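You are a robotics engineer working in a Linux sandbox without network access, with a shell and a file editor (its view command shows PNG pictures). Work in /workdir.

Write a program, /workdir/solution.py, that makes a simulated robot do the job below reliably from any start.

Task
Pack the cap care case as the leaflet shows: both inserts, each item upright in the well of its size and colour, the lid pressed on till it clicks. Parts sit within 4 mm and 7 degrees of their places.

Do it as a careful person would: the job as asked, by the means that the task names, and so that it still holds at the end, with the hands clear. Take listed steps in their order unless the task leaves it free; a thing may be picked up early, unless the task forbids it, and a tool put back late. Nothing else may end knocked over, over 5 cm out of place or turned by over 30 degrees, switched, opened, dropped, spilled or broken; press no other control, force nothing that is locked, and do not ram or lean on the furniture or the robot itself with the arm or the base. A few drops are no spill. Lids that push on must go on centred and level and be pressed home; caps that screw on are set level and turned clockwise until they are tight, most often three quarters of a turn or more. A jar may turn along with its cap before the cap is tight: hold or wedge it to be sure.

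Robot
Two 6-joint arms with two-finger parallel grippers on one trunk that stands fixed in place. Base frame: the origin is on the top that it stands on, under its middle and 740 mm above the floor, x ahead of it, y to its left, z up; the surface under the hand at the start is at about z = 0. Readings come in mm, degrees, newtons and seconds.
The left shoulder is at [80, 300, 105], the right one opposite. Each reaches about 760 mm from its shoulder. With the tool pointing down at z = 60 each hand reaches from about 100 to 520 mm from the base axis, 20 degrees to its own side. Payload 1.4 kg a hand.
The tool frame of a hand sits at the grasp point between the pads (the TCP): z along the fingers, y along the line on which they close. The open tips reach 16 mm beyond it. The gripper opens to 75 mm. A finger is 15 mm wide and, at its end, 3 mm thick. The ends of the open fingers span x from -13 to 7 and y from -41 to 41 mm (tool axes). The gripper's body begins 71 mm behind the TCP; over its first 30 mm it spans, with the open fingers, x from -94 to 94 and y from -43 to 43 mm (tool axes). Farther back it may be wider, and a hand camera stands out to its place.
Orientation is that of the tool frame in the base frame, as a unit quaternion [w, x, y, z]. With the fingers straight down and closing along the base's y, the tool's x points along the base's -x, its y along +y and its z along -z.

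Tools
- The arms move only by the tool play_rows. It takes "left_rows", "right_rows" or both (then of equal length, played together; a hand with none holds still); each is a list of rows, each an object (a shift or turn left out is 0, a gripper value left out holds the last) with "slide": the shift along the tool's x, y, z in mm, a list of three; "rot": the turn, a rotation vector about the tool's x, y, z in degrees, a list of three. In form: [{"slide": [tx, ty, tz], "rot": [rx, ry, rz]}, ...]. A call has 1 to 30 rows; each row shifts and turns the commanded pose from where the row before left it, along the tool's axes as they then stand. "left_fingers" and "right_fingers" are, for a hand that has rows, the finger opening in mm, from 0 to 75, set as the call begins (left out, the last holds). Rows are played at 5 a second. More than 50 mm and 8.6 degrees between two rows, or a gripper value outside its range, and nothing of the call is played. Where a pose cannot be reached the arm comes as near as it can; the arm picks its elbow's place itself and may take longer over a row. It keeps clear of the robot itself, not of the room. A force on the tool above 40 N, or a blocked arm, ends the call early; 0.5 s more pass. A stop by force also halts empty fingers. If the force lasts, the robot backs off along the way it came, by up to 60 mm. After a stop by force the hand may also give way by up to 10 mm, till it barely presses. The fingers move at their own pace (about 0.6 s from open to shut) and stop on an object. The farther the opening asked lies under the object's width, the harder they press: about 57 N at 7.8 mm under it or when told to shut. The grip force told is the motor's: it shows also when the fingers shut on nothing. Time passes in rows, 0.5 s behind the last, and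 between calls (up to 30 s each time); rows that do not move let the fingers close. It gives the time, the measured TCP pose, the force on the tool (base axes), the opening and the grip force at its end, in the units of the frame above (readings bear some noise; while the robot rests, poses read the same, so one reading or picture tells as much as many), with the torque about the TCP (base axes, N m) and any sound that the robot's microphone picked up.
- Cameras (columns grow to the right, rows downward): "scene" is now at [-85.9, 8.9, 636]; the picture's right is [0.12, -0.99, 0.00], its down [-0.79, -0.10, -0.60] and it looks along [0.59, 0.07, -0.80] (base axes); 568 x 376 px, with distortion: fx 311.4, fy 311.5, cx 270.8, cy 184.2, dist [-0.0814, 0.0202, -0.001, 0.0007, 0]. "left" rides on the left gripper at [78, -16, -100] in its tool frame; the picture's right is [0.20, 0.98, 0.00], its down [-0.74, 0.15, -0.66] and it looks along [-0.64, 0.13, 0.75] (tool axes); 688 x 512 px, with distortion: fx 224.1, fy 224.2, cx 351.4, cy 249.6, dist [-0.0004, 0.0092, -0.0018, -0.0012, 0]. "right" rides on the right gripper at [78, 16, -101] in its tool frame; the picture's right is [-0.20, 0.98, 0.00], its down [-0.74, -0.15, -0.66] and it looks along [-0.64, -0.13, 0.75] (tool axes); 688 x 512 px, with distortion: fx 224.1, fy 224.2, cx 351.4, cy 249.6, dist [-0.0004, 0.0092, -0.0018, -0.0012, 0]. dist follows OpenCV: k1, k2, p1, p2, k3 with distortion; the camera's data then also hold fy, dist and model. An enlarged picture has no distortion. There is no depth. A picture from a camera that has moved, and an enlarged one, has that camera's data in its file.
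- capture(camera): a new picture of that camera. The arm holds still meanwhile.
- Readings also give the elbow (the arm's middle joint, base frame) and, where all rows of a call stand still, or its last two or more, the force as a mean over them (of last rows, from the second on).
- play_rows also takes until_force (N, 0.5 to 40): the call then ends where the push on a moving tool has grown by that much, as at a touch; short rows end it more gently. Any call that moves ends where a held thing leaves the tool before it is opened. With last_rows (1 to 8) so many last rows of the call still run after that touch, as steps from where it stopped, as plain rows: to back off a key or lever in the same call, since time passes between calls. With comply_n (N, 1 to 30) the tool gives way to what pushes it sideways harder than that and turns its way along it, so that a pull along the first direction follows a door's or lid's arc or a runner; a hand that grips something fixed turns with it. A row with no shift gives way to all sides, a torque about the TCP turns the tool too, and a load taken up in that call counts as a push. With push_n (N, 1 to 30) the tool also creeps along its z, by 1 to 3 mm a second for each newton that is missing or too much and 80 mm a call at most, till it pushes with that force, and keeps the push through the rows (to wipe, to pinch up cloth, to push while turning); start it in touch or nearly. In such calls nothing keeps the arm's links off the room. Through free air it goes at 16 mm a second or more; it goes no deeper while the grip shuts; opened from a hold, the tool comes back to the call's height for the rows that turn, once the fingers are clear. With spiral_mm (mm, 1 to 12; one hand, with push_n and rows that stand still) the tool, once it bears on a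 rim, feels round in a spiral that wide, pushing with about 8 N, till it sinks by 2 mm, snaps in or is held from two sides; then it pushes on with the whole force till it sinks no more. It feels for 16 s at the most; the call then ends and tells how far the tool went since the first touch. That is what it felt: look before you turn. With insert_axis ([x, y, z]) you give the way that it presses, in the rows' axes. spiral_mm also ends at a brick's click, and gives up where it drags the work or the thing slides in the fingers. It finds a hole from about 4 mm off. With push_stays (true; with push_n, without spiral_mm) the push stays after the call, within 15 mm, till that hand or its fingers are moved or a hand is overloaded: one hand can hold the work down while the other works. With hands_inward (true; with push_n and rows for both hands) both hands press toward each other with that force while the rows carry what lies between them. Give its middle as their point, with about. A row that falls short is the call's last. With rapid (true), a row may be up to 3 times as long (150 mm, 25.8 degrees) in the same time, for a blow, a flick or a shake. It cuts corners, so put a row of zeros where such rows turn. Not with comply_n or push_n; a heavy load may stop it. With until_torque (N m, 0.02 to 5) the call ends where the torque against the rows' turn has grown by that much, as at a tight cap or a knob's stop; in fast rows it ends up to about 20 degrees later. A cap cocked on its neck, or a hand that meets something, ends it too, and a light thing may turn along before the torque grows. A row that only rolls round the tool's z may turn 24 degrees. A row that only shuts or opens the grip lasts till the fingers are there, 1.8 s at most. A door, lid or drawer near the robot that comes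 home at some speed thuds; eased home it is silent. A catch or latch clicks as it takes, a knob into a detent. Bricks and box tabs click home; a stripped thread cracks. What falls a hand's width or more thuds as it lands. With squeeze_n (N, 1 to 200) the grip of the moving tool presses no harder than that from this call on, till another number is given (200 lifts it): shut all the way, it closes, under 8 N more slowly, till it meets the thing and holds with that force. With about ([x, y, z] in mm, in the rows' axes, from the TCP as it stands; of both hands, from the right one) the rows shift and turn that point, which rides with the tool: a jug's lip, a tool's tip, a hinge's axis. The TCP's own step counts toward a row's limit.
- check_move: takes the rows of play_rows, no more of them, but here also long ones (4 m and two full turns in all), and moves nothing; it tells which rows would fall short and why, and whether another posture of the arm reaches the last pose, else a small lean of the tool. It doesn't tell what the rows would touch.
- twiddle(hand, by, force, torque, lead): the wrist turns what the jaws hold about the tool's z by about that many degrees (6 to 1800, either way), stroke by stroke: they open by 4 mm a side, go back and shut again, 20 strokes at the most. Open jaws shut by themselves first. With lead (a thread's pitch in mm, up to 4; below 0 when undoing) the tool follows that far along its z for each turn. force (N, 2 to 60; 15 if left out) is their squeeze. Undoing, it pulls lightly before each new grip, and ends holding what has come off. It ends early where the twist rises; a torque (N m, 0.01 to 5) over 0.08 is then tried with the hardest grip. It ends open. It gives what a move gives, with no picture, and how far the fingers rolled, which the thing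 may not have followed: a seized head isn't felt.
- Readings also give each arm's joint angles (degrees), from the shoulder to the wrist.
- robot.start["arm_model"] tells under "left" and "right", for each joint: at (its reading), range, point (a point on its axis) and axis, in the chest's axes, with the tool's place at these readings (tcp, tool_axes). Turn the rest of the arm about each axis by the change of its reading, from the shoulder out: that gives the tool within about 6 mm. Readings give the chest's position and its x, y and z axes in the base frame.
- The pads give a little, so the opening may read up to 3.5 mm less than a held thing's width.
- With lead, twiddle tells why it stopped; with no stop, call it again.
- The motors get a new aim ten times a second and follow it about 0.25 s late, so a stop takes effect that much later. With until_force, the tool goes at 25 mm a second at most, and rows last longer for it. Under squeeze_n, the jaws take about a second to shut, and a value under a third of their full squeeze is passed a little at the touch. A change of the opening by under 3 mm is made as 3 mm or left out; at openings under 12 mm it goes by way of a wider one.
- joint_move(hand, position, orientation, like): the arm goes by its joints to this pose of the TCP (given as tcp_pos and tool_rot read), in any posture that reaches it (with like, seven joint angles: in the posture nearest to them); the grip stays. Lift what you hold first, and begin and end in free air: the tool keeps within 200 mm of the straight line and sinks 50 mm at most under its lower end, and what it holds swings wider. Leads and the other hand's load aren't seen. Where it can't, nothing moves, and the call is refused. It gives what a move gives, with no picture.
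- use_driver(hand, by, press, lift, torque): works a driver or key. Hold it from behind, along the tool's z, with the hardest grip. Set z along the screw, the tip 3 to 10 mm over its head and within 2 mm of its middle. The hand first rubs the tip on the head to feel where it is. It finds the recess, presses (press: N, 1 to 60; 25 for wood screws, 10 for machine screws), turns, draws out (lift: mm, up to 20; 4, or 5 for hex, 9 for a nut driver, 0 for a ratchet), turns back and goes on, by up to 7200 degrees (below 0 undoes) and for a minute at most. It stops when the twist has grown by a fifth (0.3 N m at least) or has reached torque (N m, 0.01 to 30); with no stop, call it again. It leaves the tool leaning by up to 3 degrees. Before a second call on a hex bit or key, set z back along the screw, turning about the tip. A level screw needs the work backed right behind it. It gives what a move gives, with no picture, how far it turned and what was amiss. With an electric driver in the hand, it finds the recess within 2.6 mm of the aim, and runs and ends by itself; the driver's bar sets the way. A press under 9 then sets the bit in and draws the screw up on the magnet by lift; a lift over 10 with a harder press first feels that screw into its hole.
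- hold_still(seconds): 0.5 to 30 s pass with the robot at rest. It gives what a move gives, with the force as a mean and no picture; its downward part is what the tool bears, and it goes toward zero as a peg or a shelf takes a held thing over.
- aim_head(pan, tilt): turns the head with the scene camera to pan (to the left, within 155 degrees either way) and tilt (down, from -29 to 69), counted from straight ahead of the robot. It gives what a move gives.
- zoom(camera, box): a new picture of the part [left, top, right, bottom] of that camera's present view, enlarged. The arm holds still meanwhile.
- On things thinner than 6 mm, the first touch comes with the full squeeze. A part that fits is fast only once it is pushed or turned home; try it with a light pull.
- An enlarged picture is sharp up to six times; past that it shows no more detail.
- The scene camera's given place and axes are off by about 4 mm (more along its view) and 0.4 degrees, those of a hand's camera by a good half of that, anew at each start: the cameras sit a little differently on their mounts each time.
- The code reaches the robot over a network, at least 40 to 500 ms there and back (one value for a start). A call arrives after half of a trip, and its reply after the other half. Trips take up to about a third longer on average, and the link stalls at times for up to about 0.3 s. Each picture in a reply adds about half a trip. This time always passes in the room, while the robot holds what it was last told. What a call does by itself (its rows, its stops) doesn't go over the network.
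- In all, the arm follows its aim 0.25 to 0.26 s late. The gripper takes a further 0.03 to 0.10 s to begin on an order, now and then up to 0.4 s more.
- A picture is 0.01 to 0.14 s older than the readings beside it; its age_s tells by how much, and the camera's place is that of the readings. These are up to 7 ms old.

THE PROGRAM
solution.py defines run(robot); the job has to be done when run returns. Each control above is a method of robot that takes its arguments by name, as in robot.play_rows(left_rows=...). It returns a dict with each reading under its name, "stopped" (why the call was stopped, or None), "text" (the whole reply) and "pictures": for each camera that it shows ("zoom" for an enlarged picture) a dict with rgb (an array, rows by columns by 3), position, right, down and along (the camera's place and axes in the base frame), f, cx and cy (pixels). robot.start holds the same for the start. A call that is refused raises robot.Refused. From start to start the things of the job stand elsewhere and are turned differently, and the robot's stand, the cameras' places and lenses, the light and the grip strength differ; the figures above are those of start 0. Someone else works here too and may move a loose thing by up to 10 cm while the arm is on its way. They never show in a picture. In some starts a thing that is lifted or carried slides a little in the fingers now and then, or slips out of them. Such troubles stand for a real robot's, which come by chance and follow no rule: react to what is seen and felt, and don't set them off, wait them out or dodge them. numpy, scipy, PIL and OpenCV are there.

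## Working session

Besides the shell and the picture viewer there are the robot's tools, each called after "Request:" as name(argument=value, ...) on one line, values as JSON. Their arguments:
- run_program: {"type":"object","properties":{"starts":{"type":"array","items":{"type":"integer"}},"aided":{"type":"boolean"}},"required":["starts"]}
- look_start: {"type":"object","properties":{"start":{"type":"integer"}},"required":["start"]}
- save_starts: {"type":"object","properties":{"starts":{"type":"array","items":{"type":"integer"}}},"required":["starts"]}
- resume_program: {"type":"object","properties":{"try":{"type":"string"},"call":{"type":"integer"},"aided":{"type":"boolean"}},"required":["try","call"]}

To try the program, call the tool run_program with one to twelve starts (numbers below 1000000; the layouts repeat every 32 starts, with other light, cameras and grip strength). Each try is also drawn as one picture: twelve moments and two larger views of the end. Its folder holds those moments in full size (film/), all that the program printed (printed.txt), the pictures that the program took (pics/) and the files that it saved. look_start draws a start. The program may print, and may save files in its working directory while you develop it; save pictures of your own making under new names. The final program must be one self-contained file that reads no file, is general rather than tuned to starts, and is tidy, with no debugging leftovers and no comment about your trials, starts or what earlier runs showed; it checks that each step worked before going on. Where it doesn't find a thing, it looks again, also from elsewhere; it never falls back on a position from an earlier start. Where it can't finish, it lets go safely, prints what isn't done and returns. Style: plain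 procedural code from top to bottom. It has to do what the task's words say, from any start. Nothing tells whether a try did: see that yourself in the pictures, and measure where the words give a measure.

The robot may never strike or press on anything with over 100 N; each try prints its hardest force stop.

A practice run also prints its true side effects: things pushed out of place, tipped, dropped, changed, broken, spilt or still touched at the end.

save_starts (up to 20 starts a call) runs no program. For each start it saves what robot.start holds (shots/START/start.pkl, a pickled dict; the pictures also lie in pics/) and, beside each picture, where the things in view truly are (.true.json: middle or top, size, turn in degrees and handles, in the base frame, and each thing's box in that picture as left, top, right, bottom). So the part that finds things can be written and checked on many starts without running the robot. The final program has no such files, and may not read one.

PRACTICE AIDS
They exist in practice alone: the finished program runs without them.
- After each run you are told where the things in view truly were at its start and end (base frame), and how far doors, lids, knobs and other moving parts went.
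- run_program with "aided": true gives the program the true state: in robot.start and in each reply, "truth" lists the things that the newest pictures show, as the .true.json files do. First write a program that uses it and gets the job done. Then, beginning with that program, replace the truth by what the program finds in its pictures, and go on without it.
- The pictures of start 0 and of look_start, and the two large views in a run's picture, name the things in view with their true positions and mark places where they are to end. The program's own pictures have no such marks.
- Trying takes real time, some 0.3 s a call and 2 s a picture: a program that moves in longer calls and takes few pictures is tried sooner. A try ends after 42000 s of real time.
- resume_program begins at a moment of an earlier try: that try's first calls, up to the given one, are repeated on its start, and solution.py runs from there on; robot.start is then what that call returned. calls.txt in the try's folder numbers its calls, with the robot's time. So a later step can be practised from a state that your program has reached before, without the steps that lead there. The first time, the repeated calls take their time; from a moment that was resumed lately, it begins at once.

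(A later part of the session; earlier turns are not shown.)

Request:
run_program(starts=[44,45,46,47,48,49,50,51,52,53], aided=true)

```text
start 44: the program ran to its end; ended at 87 s after 34 calls; force stops 0; side effects: none; picture: runs/016_start44/film.png
truly, at the start (base frame, mm): care case middle [307.0, -255.0, 16.0], turned 93.0 degrees; grey insert middle [514.0, -582.0, 21.0], turned -88.0 degrees; wash bottle middle [287.0, -47.0, 39.0], turned -46.0 degrees; rinse bottle middle [100.0, -95.0, 39.0], turned 26.0 degrees; proofer bottle middle [374.0, 61.0, 39.0], turned 169.0 degrees; wax jar middle [268.0, 44.0, 22.0], turned 29.0 degrees; paste jar middle [109.0, -12.0, 22.0], turned 172.0 degrees; balm jar middle [219.0, 209.0, 22.0], turned -166.0 degrees; green insert middle [509.0, -756.0, 21.0], turned -90.0 degrees; red fabric pen middle [365.0, -518.0, 44.0], turned -87.0 degrees; black fabric pen middle [367.0, -563.0, 44.0], turned -87.0 degrees; purple fabric pen middle [369.0, -608.0, 44.0], turned -87.0 degrees; teal fabric pen middle [372.0, -653.0, 44.0], turned -87.0 degrees; suede eraser middle [195.0, -681.0, 22.0], turned 140.0 degrees; sweatband tape middle [137.0, -446.0, 21.0], turned -33.0 degrees; felt brush middle [284.0, -513.0, 22.0], turned 147.0 degrees
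truly, at the end (base frame, mm): care case middle [307.0, -255.0, 16.0], turned 93.0 degrees; grey insert middle [514.0, -582.0, 21.0], turned -88.0 degrees; wash bottle middle [287.0, -47.0, 39.0], turned -46.0 degrees; rinse bottle middle [100.0, -95.0, 39.0], turned 26.0 degrees; proofer bottle middle [374.0, 61.0, 39.0], turned 169.0 degrees; wax jar middle [268.0, 44.0, 22.0], turned 29.0 degrees; paste jar middle [109.0, -12.0, 22.0], turned 172.0 degrees; balm jar middle [219.0, 209.0, 22.0], turned -166.0 degrees; green insert middle [509.0, -756.0, 21.0], turned -90.0 degrees; red fabric pen middle [365.0, -518.0, 44.0], turned -87.0 degrees; black fabric pen middle [367.0, -563.0, 44.0], turned -87.0 degrees; purple fabric pen middle [369.0, -608.0, 44.0], turned -87.0 degrees; teal fabric pen middle [372.0, -653.0, 44.0], turned -87.0 degrees; sweatband tape middle [137.0, -446.0, 21.0], turned -33.0 degrees; felt brush middle [284.0, -513.0, 22.0], turned 147.0 degrees; stain soap middle [449.0, -468.0, 22.0], turned 93.0 degrees
missing [] worst (np.float64(1.6), 'grey insert') yaw (1.3, 'suede eraser') walls -740.0 -840.0 -995.0 t 145 86.1 leaflet True

start 45: the program ran to its end; ended at 91 s after 34 calls; force stops 0; side effects: none; picture: runs/016_start45/film.png
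truly, at the start (base frame, mm): care case middle [294.0, -183.0, 16.0], turned 1.0 degrees; grey insert middle [510.0, -475.0, 21.0], turned -90.0 degrees; wash bottle middle [108.0, 62.0, 39.0], turned -42.0 degrees; rinse bottle middle [284.0, -29.0, 39.0], turned -115.0 degrees; proofer bottle middle [321.0, 160.0, 39.0], turned -22.0 degrees; wax jar middle [223.0, 190.0, 22.0], turned -11.0 degrees; paste jar middle [373.0, 308.0, 22.0], turned 24.0 degrees; balm jar middle [111.0, -10.0, 22.0], turned 80.0 degrees; green insert middle [590.0, -660.0, 21.0], turned 85.0 degrees; red fabric pen middle [380.0, -419.0, 44.0], turned -94.0 degrees; black fabric pen middle [377.0, -463.0, 44.0], turned -94.0 degrees; purple fabric pen middle [374.0, -508.0, 44.0], turned -94.0 degrees; teal fabric pen middle [371.0, -553.0, 44.0], turned -94.0 degrees; suede eraser middle [306.0, -389.0, 22.0], turned 122.0 degrees; sweatband tape middle [404.0, -337.0, 21.0], turned -6.0 degrees; felt brush middle [467.0, -339.0, 22.0], turned 47.0 degrees
truly, at the end (base frame, mm): care case middle [294.0, -183.0, 16.0], turned 1.0 degrees; grey insert middle [510.0, -475.0, 21.0], turned -90.0 degrees; wash bottle middle [108.0, 62.0, 39.0], turned -42.0 degrees; rinse bottle middle [284.0, -29.0, 39.0], turned -115.0 degrees; proofer bottle middle [321.0, 160.0, 39.0], turned -22.0 degrees; wax jar middle [223.0, 190.0, 22.0], turned -11.0 degrees; paste jar middle [373.0, 308.0, 22.0], turned 24.0 degrees; balm jar middle [111.0, -10.0, 22.0], turned 80.0 degrees; green insert middle [590.0, -660.0, 21.0], turned 85.0 degrees; red fabric pen middle [380.0, -419.0, 44.0], turned -94.0 degrees; black fabric pen middle [377.0, -463.0, 44.0], turned -94.0 degrees; purple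 fabric pen middle [374.0, -508.0, 44.0], turned -94.0 degrees; teal fabric pen middle [371.0, -553.0, 44.0], turned -94.0 degrees; suede eraser middle [306.0, -389.0, 22.0], turned 122.0 degrees; sweatband tape middle [404.0, -337.0, 21.0], turned -6.0 degrees; felt brush middle [467.0, -339.0, 22.0], turned 47.0 degrees
missing [] worst (np.float64(2.7), 'care case') yaw (0.5, 'felt brush') walls -740.0 -740.0 -995.0 t 163 90.3 leaflet True

start 46: the program ran to its end; ended at 80 s after 34 calls; force stops 0; side effects: none; picture: runs/016_start46/film.png
truly, at the start (base frame, mm): care case middle [368.0, -175.0, 16.0], turned -99.0 degrees; grey insert middle [545.0, -449.0, 21.0], turned -101.0 degrees; wash bottle middle [304.0, 109.0, 39.0], turned 39.0 degrees; rinse bottle middle [193.0, -28.0, 39.0], turned -18.0 degrees; proofer bottle middle [288.0, 226.0, 39.0], turned 155.0 degrees; wax jar middle [355.0, 234.0, 22.0], turned 45.0 degrees; paste jar middle [183.0, 118.0, 22.0], turned 69.0 degrees; balm jar middle [81.0, -135.0, 22.0], turned -92.0 degrees; green insert middle [465.0, -652.0, 21.0], turned 89.0 degrees; red fabric pen middle [373.0, -396.0, 44.0], turned -92.0 degrees; black fabric pen middle [372.0, -441.0, 44.0], turned -92.0 degrees; purple fabric pen middle [370.0, -486.0, 44.0], turned -92.0 degrees; teal fabric pen middle [368.0, -531.0, 44.0], turned -92.0 degrees; suede eraser middle [255.0, -461.0, 22.0], turned 96.0 degrees; sweatband tape middle [206.0, -351.0, 21.0], turned -81.0 degrees; felt brush middle [129.0, -207.0, 22.0], turned 27.0 degrees
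truly, at the end (base frame, mm): care case middle [368.0, -175.0, 16.0], turned -99.0 degrees; grey insert middle [545.0, -449.0, 21.0], turned -101.0 degrees; wash bottle middle [304.0, 109.0, 39.0], turned 39.0 degrees; rinse bottle middle [193.0, -28.0, 39.0], turned -18.0 degrees; proofer bottle middle [288.0, 226.0, 39.0], turned 155.0 degrees; wax jar middle [355.0, 234.0, 22.0], turned 45.0 degrees; paste jar middle [183.0, 118.0, 22.0], turned 69.0 degrees; balm jar middle [81.0, -135.0, 22.0], turned -92.0 degrees; green insert middle [465.0, -652.0, 21.0], turned 89.0 degrees; red fabric pen middle [373.0, -396.0, 44.0], turned -92.0 degrees; black fabric pen middle [372.0, -441.0, 44.0], turned -92.0 degrees; purple fabric pen middle [370.0, -486.0, 44.0], turned -92.0 degrees; teal fabric pen middle [368.0, -531.0, 44.0], turned -92.0 degrees; suede eraser middle [255.0, -461.0, 22.0], turned 96.0 degrees; sweatband tape middle [206.0, -351.0, 21.0], turned -81.0 degrees; felt brush middle [129.0, -207.0, 22.0], turned 27.0 degrees
missing [] worst (np.float64(2.0), 'suede eraser') yaw (1.2, 'suede eraser') walls -740.0 -740.0 -995.0 t 152 79.6 leaflet True

start 47: the program ran to its end; ended at 87 s after 34 calls; force stops 0; side effects: none; picture: runs/016_start47/film.png
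truly, at the start (base frame, mm): care case middle [366.0, -166.0, 16.0], turned -90.0 degrees; grey insert middle [511.0, -468.0, 21.0], turned -86.0 degrees; wash bottle middle [76.0, 95.0, 39.0], turned -133.0 degrees; rinse bottle middle [118.0, -18.0, 39.0], turned 119.0 degrees; proofer bottle middle [352.0, 106.0, 39.0], turned -114.0 degrees; wax jar middle [152.0, 54.0, 22.0], turned -4.0 degrees; paste jar middle [282.0, 237.0, 22.0], turned 94.0 degrees; balm jar middle [194.0, 266.0, 22.0], turned -118.0 degrees; green insert middle [613.0, -654.0, 21.0], turned -93.0 degrees; red fabric pen middle [338.0, -363.0, 44.0], turned -86.0 degrees; black fabric pen middle [341.0, -408.0, 44.0], turned -86.0 degrees; purple fabric pen middle [344.0, -453.0, 44.0], turned -86.0 degrees; teal fabric pen middle [346.0, -498.0, 44.0], turned -86.0 degrees; suede eraser middle [154.0, -77.0, 22.0], turned 85.0 degrees; sweatband tape middle [131.0, -428.0, 21.0], turned -154.0 degrees; felt brush middle [212.0, -156.0, 22.0], turned 20.0 degrees
truly, at the end (base frame, mm): care case middle [366.0, -166.0, 16.0], turned -90.0 degrees; grey insert middle [511.0, -468.0, 21.0], turned -86.0 degrees; wash bottle middle [76.0, 95.0, 39.0], turned -133.0 degrees; rinse bottle middle [118.0, -18.0, 39.0], turned 119.0 degrees; proofer bottle middle [352.0, 106.0, 39.0], turned -114.0 degrees; wax jar middle [152.0, 54.0, 22.0], turned -4.0 degrees; paste jar middle [282.0, 237.0, 22.0], turned 94.0 degrees; balm jar middle [194.0, 266.0, 22.0], turned -118.0 degrees; green insert middle [613.0, -654.0, 21.0], turned -93.0 degrees; red fabric pen middle [338.0, -363.0, 44.0], turned -86.0 degrees; black fabric pen middle [341.0, -408.0, 44.0], turned -86.0 degrees; purple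 fabric pen middle [344.0, -453.0, 44.0], turned -86.0 degrees; teal fabric pen middle [346.0, -498.0, 44.0], turned -86.0 degrees; suede eraser middle [154.0, -77.0, 22.0], turned 85.0 degrees; sweatband tape middle [131.0, -428.0, 21.0], turned -154.0 degrees; felt brush middle [212.0, -156.0, 22.0], turned 20.0 degrees
missing [] worst (np.float64(1.8), 'care case') yaw (0.5, 'suede eraser') walls -740.0 -740.0 -995.0 t 163 86.2 leaflet True

start 48: the program ran to its end; ended at 89 s after 33 calls; force stops 0; side effects: none; picture: runs/016_start48/film.png
truly, at the start (base frame, mm): care case middle [335.0, 140.0, 16.0], turned -90.0 degrees; grey insert middle [572.0, -134.0, 21.0], turned -93.0 degrees; wash bottle middle [302.0, 482.0, 39.0], turned 51.0 degrees; rinse bottle middle [256.0, 612.0, 39.0], turned -57.0 degrees; proofer bottle middle [483.0, 180.0, 39.0], turned -69.0 degrees; wax jar middle [290.0, 352.0, 22.0], turned -32.0 degrees; paste jar middle [455.0, 367.0, 22.0], turned 117.0 degrees; balm jar middle [214.0, 347.0, 22.0], turned 70.0 degrees; green insert middle [613.0, -331.0, 21.0], turned 77.0 degrees; red fabric pen middle [273.0, -106.0, 44.0], turned -67.0 degrees; black fabric pen middle [290.0, -147.0, 44.0], turned -67.0 degrees; purple fabric pen middle [307.0, -189.0, 44.0], turned -67.0 degrees; teal fabric pen middle [325.0, -231.0, 44.0], turned -67.0 degrees; suede eraser middle [177.0, -296.0, 22.0], turned -154.0 degrees; sweatband tape middle [125.0, 134.0, 21.0], turned 77.0 degrees; felt brush middle [117.0, -90.0, 22.0], turned -168.0 degrees
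truly, at the end (base frame, mm): care case middle [335.0, 140.0, 16.0], turned -90.0 degrees; grey insert middle [572.0, -134.0, 21.0], turned -93.0 degrees; wash bottle middle [302.0, 482.0, 39.0], turned 51.0 degrees; rinse bottle middle [256.0, 612.0, 39.0], turned -57.0 degrees; proofer bottle middle [483.0, 180.0, 39.0], turned -69.0 degrees; wax jar middle [290.0, 352.0, 22.0], turned -32.0 degrees; paste jar middle [455.0, 367.0, 22.0], turned 117.0 degrees; balm jar middle [214.0, 347.0, 22.0], turned 70.0 degrees; green insert middle [613.0, -331.0, 21.0], turned 77.0 degrees; red fabric pen middle [273.0, -106.0, 44.0], turned -67.0 degrees; black fabric pen middle [290.0, -147.0, 44.0], turned -67.0 degrees; purple fabric pen middle [307.0, -189.0, 44.0], turned -67.0 degrees; teal fabric pen middle [325.0, -231.0, 44.0], turned -67.0 degrees; suede eraser middle [177.0, -296.0, 22.0], turned -154.0 degrees; sweatband tape middle [125.0, 134.0, 21.0], turned 77.0 degrees; felt brush middle [117.0, -90.0, 22.0], turned -168.0 degrees
missing [] worst (np.float64(1.5), 'green insert') yaw (0.4, 'suede eraser') walls -740.0 -440.0 -995.0 t 151 88.1 leaflet True

start 49: the program ran to its end; ended at 79 s after 34 calls; force stops 0; side effects: none; picture: runs/016_start49/film.png
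truly, at the start (base frame, mm): care case middle [335.0, -160.0, 16.0], turned -90.0 degrees; grey insert middle [542.0, -482.0, 21.0], turned -91.0 degrees; wash bottle middle [488.0, -170.0, 39.0], turned -142.0 degrees; rinse bottle middle [195.0, 0.0, 39.0], turned -174.0 degrees; proofer bottle middle [292.0, 331.0, 39.0], turned 88.0 degrees; wax jar middle [432.0, 36.0, 22.0], turned -98.0 degrees; paste jar middle [179.0, 257.0, 22.0], turned -84.0 degrees; balm jar middle [264.0, 151.0, 22.0], turned -78.0 degrees; green insert middle [527.0, -652.0, 21.0], turned -89.0 degrees; red fabric pen middle [307.0, -427.0, 44.0], turned -70.0 degrees; black fabric pen middle [322.0, -470.0, 44.0], turned -70.0 degrees; purple fabric pen middle [338.0, -512.0, 44.0], turned -70.0 degrees; teal fabric pen middle [353.0, -554.0, 44.0], turned -70.0 degrees; suede eraser middle [366.0, -363.0, 22.0], turned -50.0 degrees; sweatband tape middle [204.0, -419.0, 21.0], turned 99.0 degrees; felt brush middle [239.0, -558.0, 22.0], turned -148.0 degrees
truly, at the end (base frame, mm): care case middle [335.0, -160.0, 16.0], turned -90.0 degrees; grey insert middle [542.0, -482.0, 21.0], turned -91.0 degrees; wash bottle middle [488.0, -170.0, 39.0], turned -142.0 degrees; rinse bottle middle [195.0, 0.0, 39.0], turned -174.0 degrees; proofer bottle middle [292.0, 331.0, 39.0], turned 88.0 degrees; wax jar middle [432.0, 36.0, 22.0], turned -98.0 degrees; paste jar middle [179.0, 257.0, 22.0], turned -84.0 degrees; balm jar middle [264.0, 151.0, 22.0], turned -78.0 degrees; green insert middle [527.0, -652.0, 21.0], turned -89.0 degrees; red fabric pen middle [307.0, -427.0, 44.0], turned -70.0 degrees; black fabric pen middle [322.0, -470.0, 44.0], turned -70.0 degrees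; purple fabric pen middle [338.0, -512.0, 44.0], turned -70.0 degrees; teal fabric pen middle [353.0, -554.0, 44.0], turned -70.0 degrees; suede eraser middle [366.0, -363.0, 22.0], turned -50.0 degrees; sweatband tape middle [204.0, -419.0, 21.0], turned 99.0 degrees; felt brush middle [239.0, -558.0, 22.0], turned -148.0 degrees
missing [] worst (np.float64(3.3), 'green insert') yaw (0.9, 'stain soap') walls -740.0 -740.0 -995.0 t 147 78.9 leaflet True

start 50: the program ran to its end; ended at 107 s after 45 calls; force stops 0; side effects: none; picture: runs/016_start50/film.png
truly, at the start (base frame, mm): care case middle [320.0, 135.0, 16.0], turned -94.0 degrees; grey insert middle [602.0, -175.0, 21.0], turned 87.0 degrees; wash bottle middle [261.0, 398.0, 39.0], turned 36.0 degrees; rinse bottle middle [386.0, 344.0, 39.0], turned -85.0 degrees; proofer bottle middle [257.0, 499.0, 39.0], turned 124.0 degrees; wax jar middle [483.0, 107.0, 22.0], turned 69.0 degrees; paste jar middle [79.0, 465.0, 22.0], turned 114.0 degrees; balm jar middle [177.0, 532.0, 22.0], turned 128.0 degrees; green insert middle [510.0, -350.0, 21.0], turned -90.0 degrees; red fabric pen middle [296.0, -115.0, 44.0], turned -78.0 degrees; black fabric pen middle [305.0, -159.0, 44.0], turned -78.0 degrees; purple fabric pen middle [314.0, -203.0, 44.0], turned -78.0 degrees; teal fabric pen middle [324.0, -247.0, 44.0], turned -78.0 degrees; suede eraser middle [406.0, -78.0, 22.0], turned 85.0 degrees; sweatband tape middle [133.0, -96.0, 21.0], turned -59.0 degrees; felt brush middle [424.0, -203.0, 22.0], turned -27.0 degrees
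truly, at the end (base frame, mm): care case middle [320.0, 135.0, 16.0], turned -94.0 degrees; grey insert middle [602.0, -175.0, 21.0], turned 87.0 degrees; wash bottle middle [261.0, 398.0, 39.0], turned 36.0 degrees; rinse bottle middle [386.0, 344.0, 39.0], turned -85.0 degrees; proofer bottle middle [257.0, 499.0, 39.0], turned 124.0 degrees; wax jar middle [483.0, 107.0, 22.0], turned 69.0 degrees; green insert middle [510.0, -350.0, 21.0], turned -90.0 degrees; red fabric pen middle [296.0, -115.0, 44.0], turned -78.0 degrees; black fabric pen middle [305.0, -159.0, 44.0], turned -78.0 degrees; purple fabric pen middle [314.0, -203.0, 44.0], turned -78.0 degrees; teal fabric pen middle [324.0, -247.0, 44.0], turned -78.0 degrees; suede eraser middle [406.0, -78.0, 22.0], turned 85.0 degrees; sweatband tape middle [133.0, -96.0, 21.0], turned -59.0 degrees; felt brush middle [424.0, -203.0, 22.0], turned -27.0 degrees; stain soap middle [310.0, -325.0, 22.0], turned 177.0 degrees; lint refill middle [134.0, -248.0, 30.0], turned 106.0 degrees
missing [] worst (np.float64(1.6), 'green insert') yaw (0.8, 'stain soap') walls -740.0 -440.0 -995.0 t 172 106.0 leaflet True

start 51: the program ran to its end; ended at 77 s after 33 calls; force stops 0; side effects: none; picture: runs/016_start51/film.png
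truly, at the start (base frame, mm): care case middle [243.0, 54.0, 16.0], turned 157.0 degrees; grey insert middle [526.0, -278.0, 21.0], turned -96.0 degrees; wash bottle middle [376.0, 242.0, 39.0], turned -73.0 degrees; rinse bottle middle [226.0, 355.0, 39.0], turned -116.0 degrees; proofer bottle middle [500.0, 216.0, 39.0], turned -108.0 degrees; wax jar middle [331.0, 395.0, 22.0], turned 62.0 degrees; paste jar middle [249.0, 265.0, 22.0], turned -9.0 degrees; balm jar middle [162.0, 299.0, 22.0], turned -132.0 degrees; green insert middle [487.0, -455.0, 21.0], turned -91.0 degrees; red fabric pen middle [366.0, -190.0, 44.0], turned -97.0 degrees; black fabric pen middle [360.0, -234.0, 44.0], turned -97.0 degrees; purple fabric pen middle [354.0, -279.0, 44.0], turned -97.0 degrees; teal fabric pen middle [348.0, -324.0, 44.0], turned -97.0 degrees; suede eraser middle [484.0, 14.0, 22.0], turned 172.0 degrees; sweatband tape middle [269.0, -170.0, 21.0], turned -122.0 degrees; felt brush middle [207.0, -153.0, 22.0], turned 167.0 degrees
truly, at the end (base frame, mm): care case middle [243.0, 54.0, 16.0], turned 157.0 degrees; grey insert middle [526.0, -278.0, 21.0], turned -96.0 degrees; wash bottle middle [376.0, 242.0, 39.0], turned -73.0 degrees; proofer bottle middle [500.0, 216.0, 39.0], turned -108.0 degrees; wax jar middle [331.0, 395.0, 22.0], turned 62.0 degrees; paste jar middle [249.0, 265.0, 22.0], turned -9.0 degrees; balm jar middle [162.0, 299.0, 22.0], turned -132.0 degrees; green insert middle [487.0, -455.0, 21.0], turned -91.0 degrees; red fabric pen middle [366.0, -190.0, 44.0], turned -97.0 degrees; black fabric pen middle [360.0, -234.0, 44.0], turned -97.0 degrees; purple fabric pen middle [354.0, -279.0, 44.0], turned -97.0 degrees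; teal fabric pen middle [348.0, -324.0, 44.0], turned -97.0 degrees; suede eraser middle [484.0, 14.0, 22.0], turned 172.0 degrees; sweatband tape middle [269.0, -170.0, 21.0], turned -122.0 degrees; felt brush middle [207.0, -153.0, 22.0], turned 167.0 degrees; stain soap middle [471.0, -76.0, 22.0], turned 56.0 degrees
missing [] worst (np.float64(2.6), 'suede eraser') yaw (1.1, 'suede eraser') walls -740.0 -540.0 -995.0 t 147 76.8 leaflet True

start 52: the program ran to its end; ended at 119 s after 58 calls; force stops 0; side effects: none; picture: runs/016_start52/film.png
truly, at the start (base frame, mm): care case middle [317.0, -187.0, 16.0], turned -92.0 degrees; grey insert middle [497.0, -476.0, 21.0], turned -92.0 degrees; wash bottle middle [148.0, 175.0, 39.0], turned 135.0 degrees; rinse bottle middle [296.0, 64.0, 39.0], turned -79.0 degrees; proofer bottle middle [214.0, 181.0, 39.0], turned 59.0 degrees; wax jar middle [483.0, -238.0, 22.0], turned 132.0 degrees; paste jar middle [158.0, 103.0, 22.0], turned -80.0 degrees; balm jar middle [417.0, 25.0, 22.0], turned 108.0 degrees; green insert middle [499.0, -639.0, 21.0], turned -90.0 degrees; red fabric pen middle [318.0, -429.0, 44.0], turned -98.0 degrees; black fabric pen middle [312.0, -474.0, 44.0], turned -98.0 degrees; purple fabric pen middle [305.0, -518.0, 44.0], turned -98.0 degrees; teal fabric pen middle [299.0, -563.0, 44.0], turned -98.0 degrees; suede eraser middle [286.0, -649.0, 22.0], turned -154.0 degrees; sweatband tape middle [157.0, -462.0, 21.0], turned -127.0 degrees; felt brush middle [108.0, -589.0, 22.0], turned 88.0 degrees
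truly, at the end (base frame, mm): care case middle [317.0, -187.0, 16.0], turned -92.0 degrees; grey insert middle [497.0, -476.0, 21.0], turned -92.0 degrees; wash bottle middle [148.0, 175.0, 39.0], turned 135.0 degrees; rinse bottle middle [296.0, 64.0, 39.0], turned -79.0 degrees; proofer bottle middle [214.0, 181.0, 39.0], turned 59.0 degrees; wax jar middle [483.0, -238.0, 22.0], turned 132.0 degrees; paste jar middle [158.0, 103.0, 22.0], turned -80.0 degrees; balm jar middle [417.0, 25.0, 22.0], turned 108.0 degrees; green insert middle [499.0, -639.0, 21.0], turned -90.0 degrees; red fabric pen middle [318.0, -429.0, 44.0], turned -98.0 degrees; black fabric pen middle [312.0, -474.0, 44.0], turned -98.0 degrees; purple fabric pen middle [305.0, -518.0, 44.0], turned -98.0 degrees; teal fabric pen middle [299.0, -563.0, 44.0], turned -98.0 degrees; suede eraser middle [286.0, -649.0, 22.0], turned -154.0 degrees; sweatband tape middle [157.0, -462.0, 21.0], turned -127.0 degrees; stain soap middle [221.0, -403.0, 22.0], turned -90.0 degrees
missing ['lint refill'] worst (np.float64(2.1), 'suede eraser') yaw (0.9, 'felt brush') walls -740.0 -740.0 -995.0 t 178 118.7 leaflet True

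start 53: the program ran to its end; ended at 110 s after 58 calls; force stops 0; side effects: none; picture: runs/016_start53/film.png
truly, at the start (base frame, mm): care case middle [326.0, -277.0, 16.0], turned -85.0 degrees; grey insert middle [550.0, -576.0, 21.0], turned -90.0 degrees; wash bottle middle [333.0, -47.0, 39.0], turned -121.0 degrees; rinse bottle middle [158.0, -125.0, 39.0], turned -88.0 degrees; proofer bottle middle [175.0, 33.0, 39.0], turned 105.0 degrees; wax jar middle [189.0, -54.0, 22.0], turned 154.0 degrees; paste jar middle [412.0, -52.0, 22.0], turned -33.0 degrees; balm jar middle [492.0, -94.0, 22.0], turned -81.0 degrees; green insert middle [536.0, -751.0, 21.0], turned -88.0 degrees; red fabric pen middle [322.0, -528.0, 44.0], turned -78.0 degrees; black fabric pen middle [331.0, -572.0, 44.0], turned -78.0 degrees; purple fabric pen middle [340.0, -616.0, 44.0], turned -78.0 degrees; teal fabric pen middle [349.0, -660.0, 44.0], turned -78.0 degrees; suede eraser middle [425.0, -523.0, 22.0], turned -30.0 degrees; sweatband tape middle [488.0, -389.0, 21.0], turned -113.0 degrees; felt brush middle [37.0, -477.0, 22.0], turned 101.0 degrees
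truly, at the end (base frame, mm): care case middle [326.0, -277.0, 16.0], turned -85.0 degrees; grey insert middle [550.0, -576.0, 21.0], turned -90.0 degrees; wash bottle middle [333.0, -47.0, 39.0], turned -121.0 degrees; rinse bottle middle [158.0, -125.0, 39.0], turned -88.0 degrees; proofer bottle middle [175.0, 33.0, 39.0], turned 105.0 degrees; wax jar middle [189.0, -54.0, 22.0], turned 154.0 degrees; paste jar middle [412.0, -52.0, 22.0], turned -33.0 degrees; balm jar middle [492.0, -94.0, 22.0], turned -81.0 degrees; green insert middle [536.0, -751.0, 21.0], turned -88.0 degrees; red fabric pen middle [322.0, -528.0, 44.0], turned -78.0 degrees; black fabric pen middle [331.0, -572.0, 44.0], turned -78.0 degrees; purple fabric pen middle [340.0, -616.0, 44.0], turned -78.0 degrees; teal fabric pen middle [349.0, -660.0, 44.0], turned -78.0 degrees; suede eraser middle [425.0, -523.0, 22.0], turned -30.0 degrees; sweatband tape middle [488.0, -389.0, 21.0], turned -113.0 degrees; felt brush middle [37.0, -477.0, 22.0], turned 101.0 degrees
missing [] worst (np.float64(2.4), 'suede eraser') yaw (0.5, 'suede eraser') walls -740.0 -840.0 -995.0 t 177 109.6 leaflet True
```

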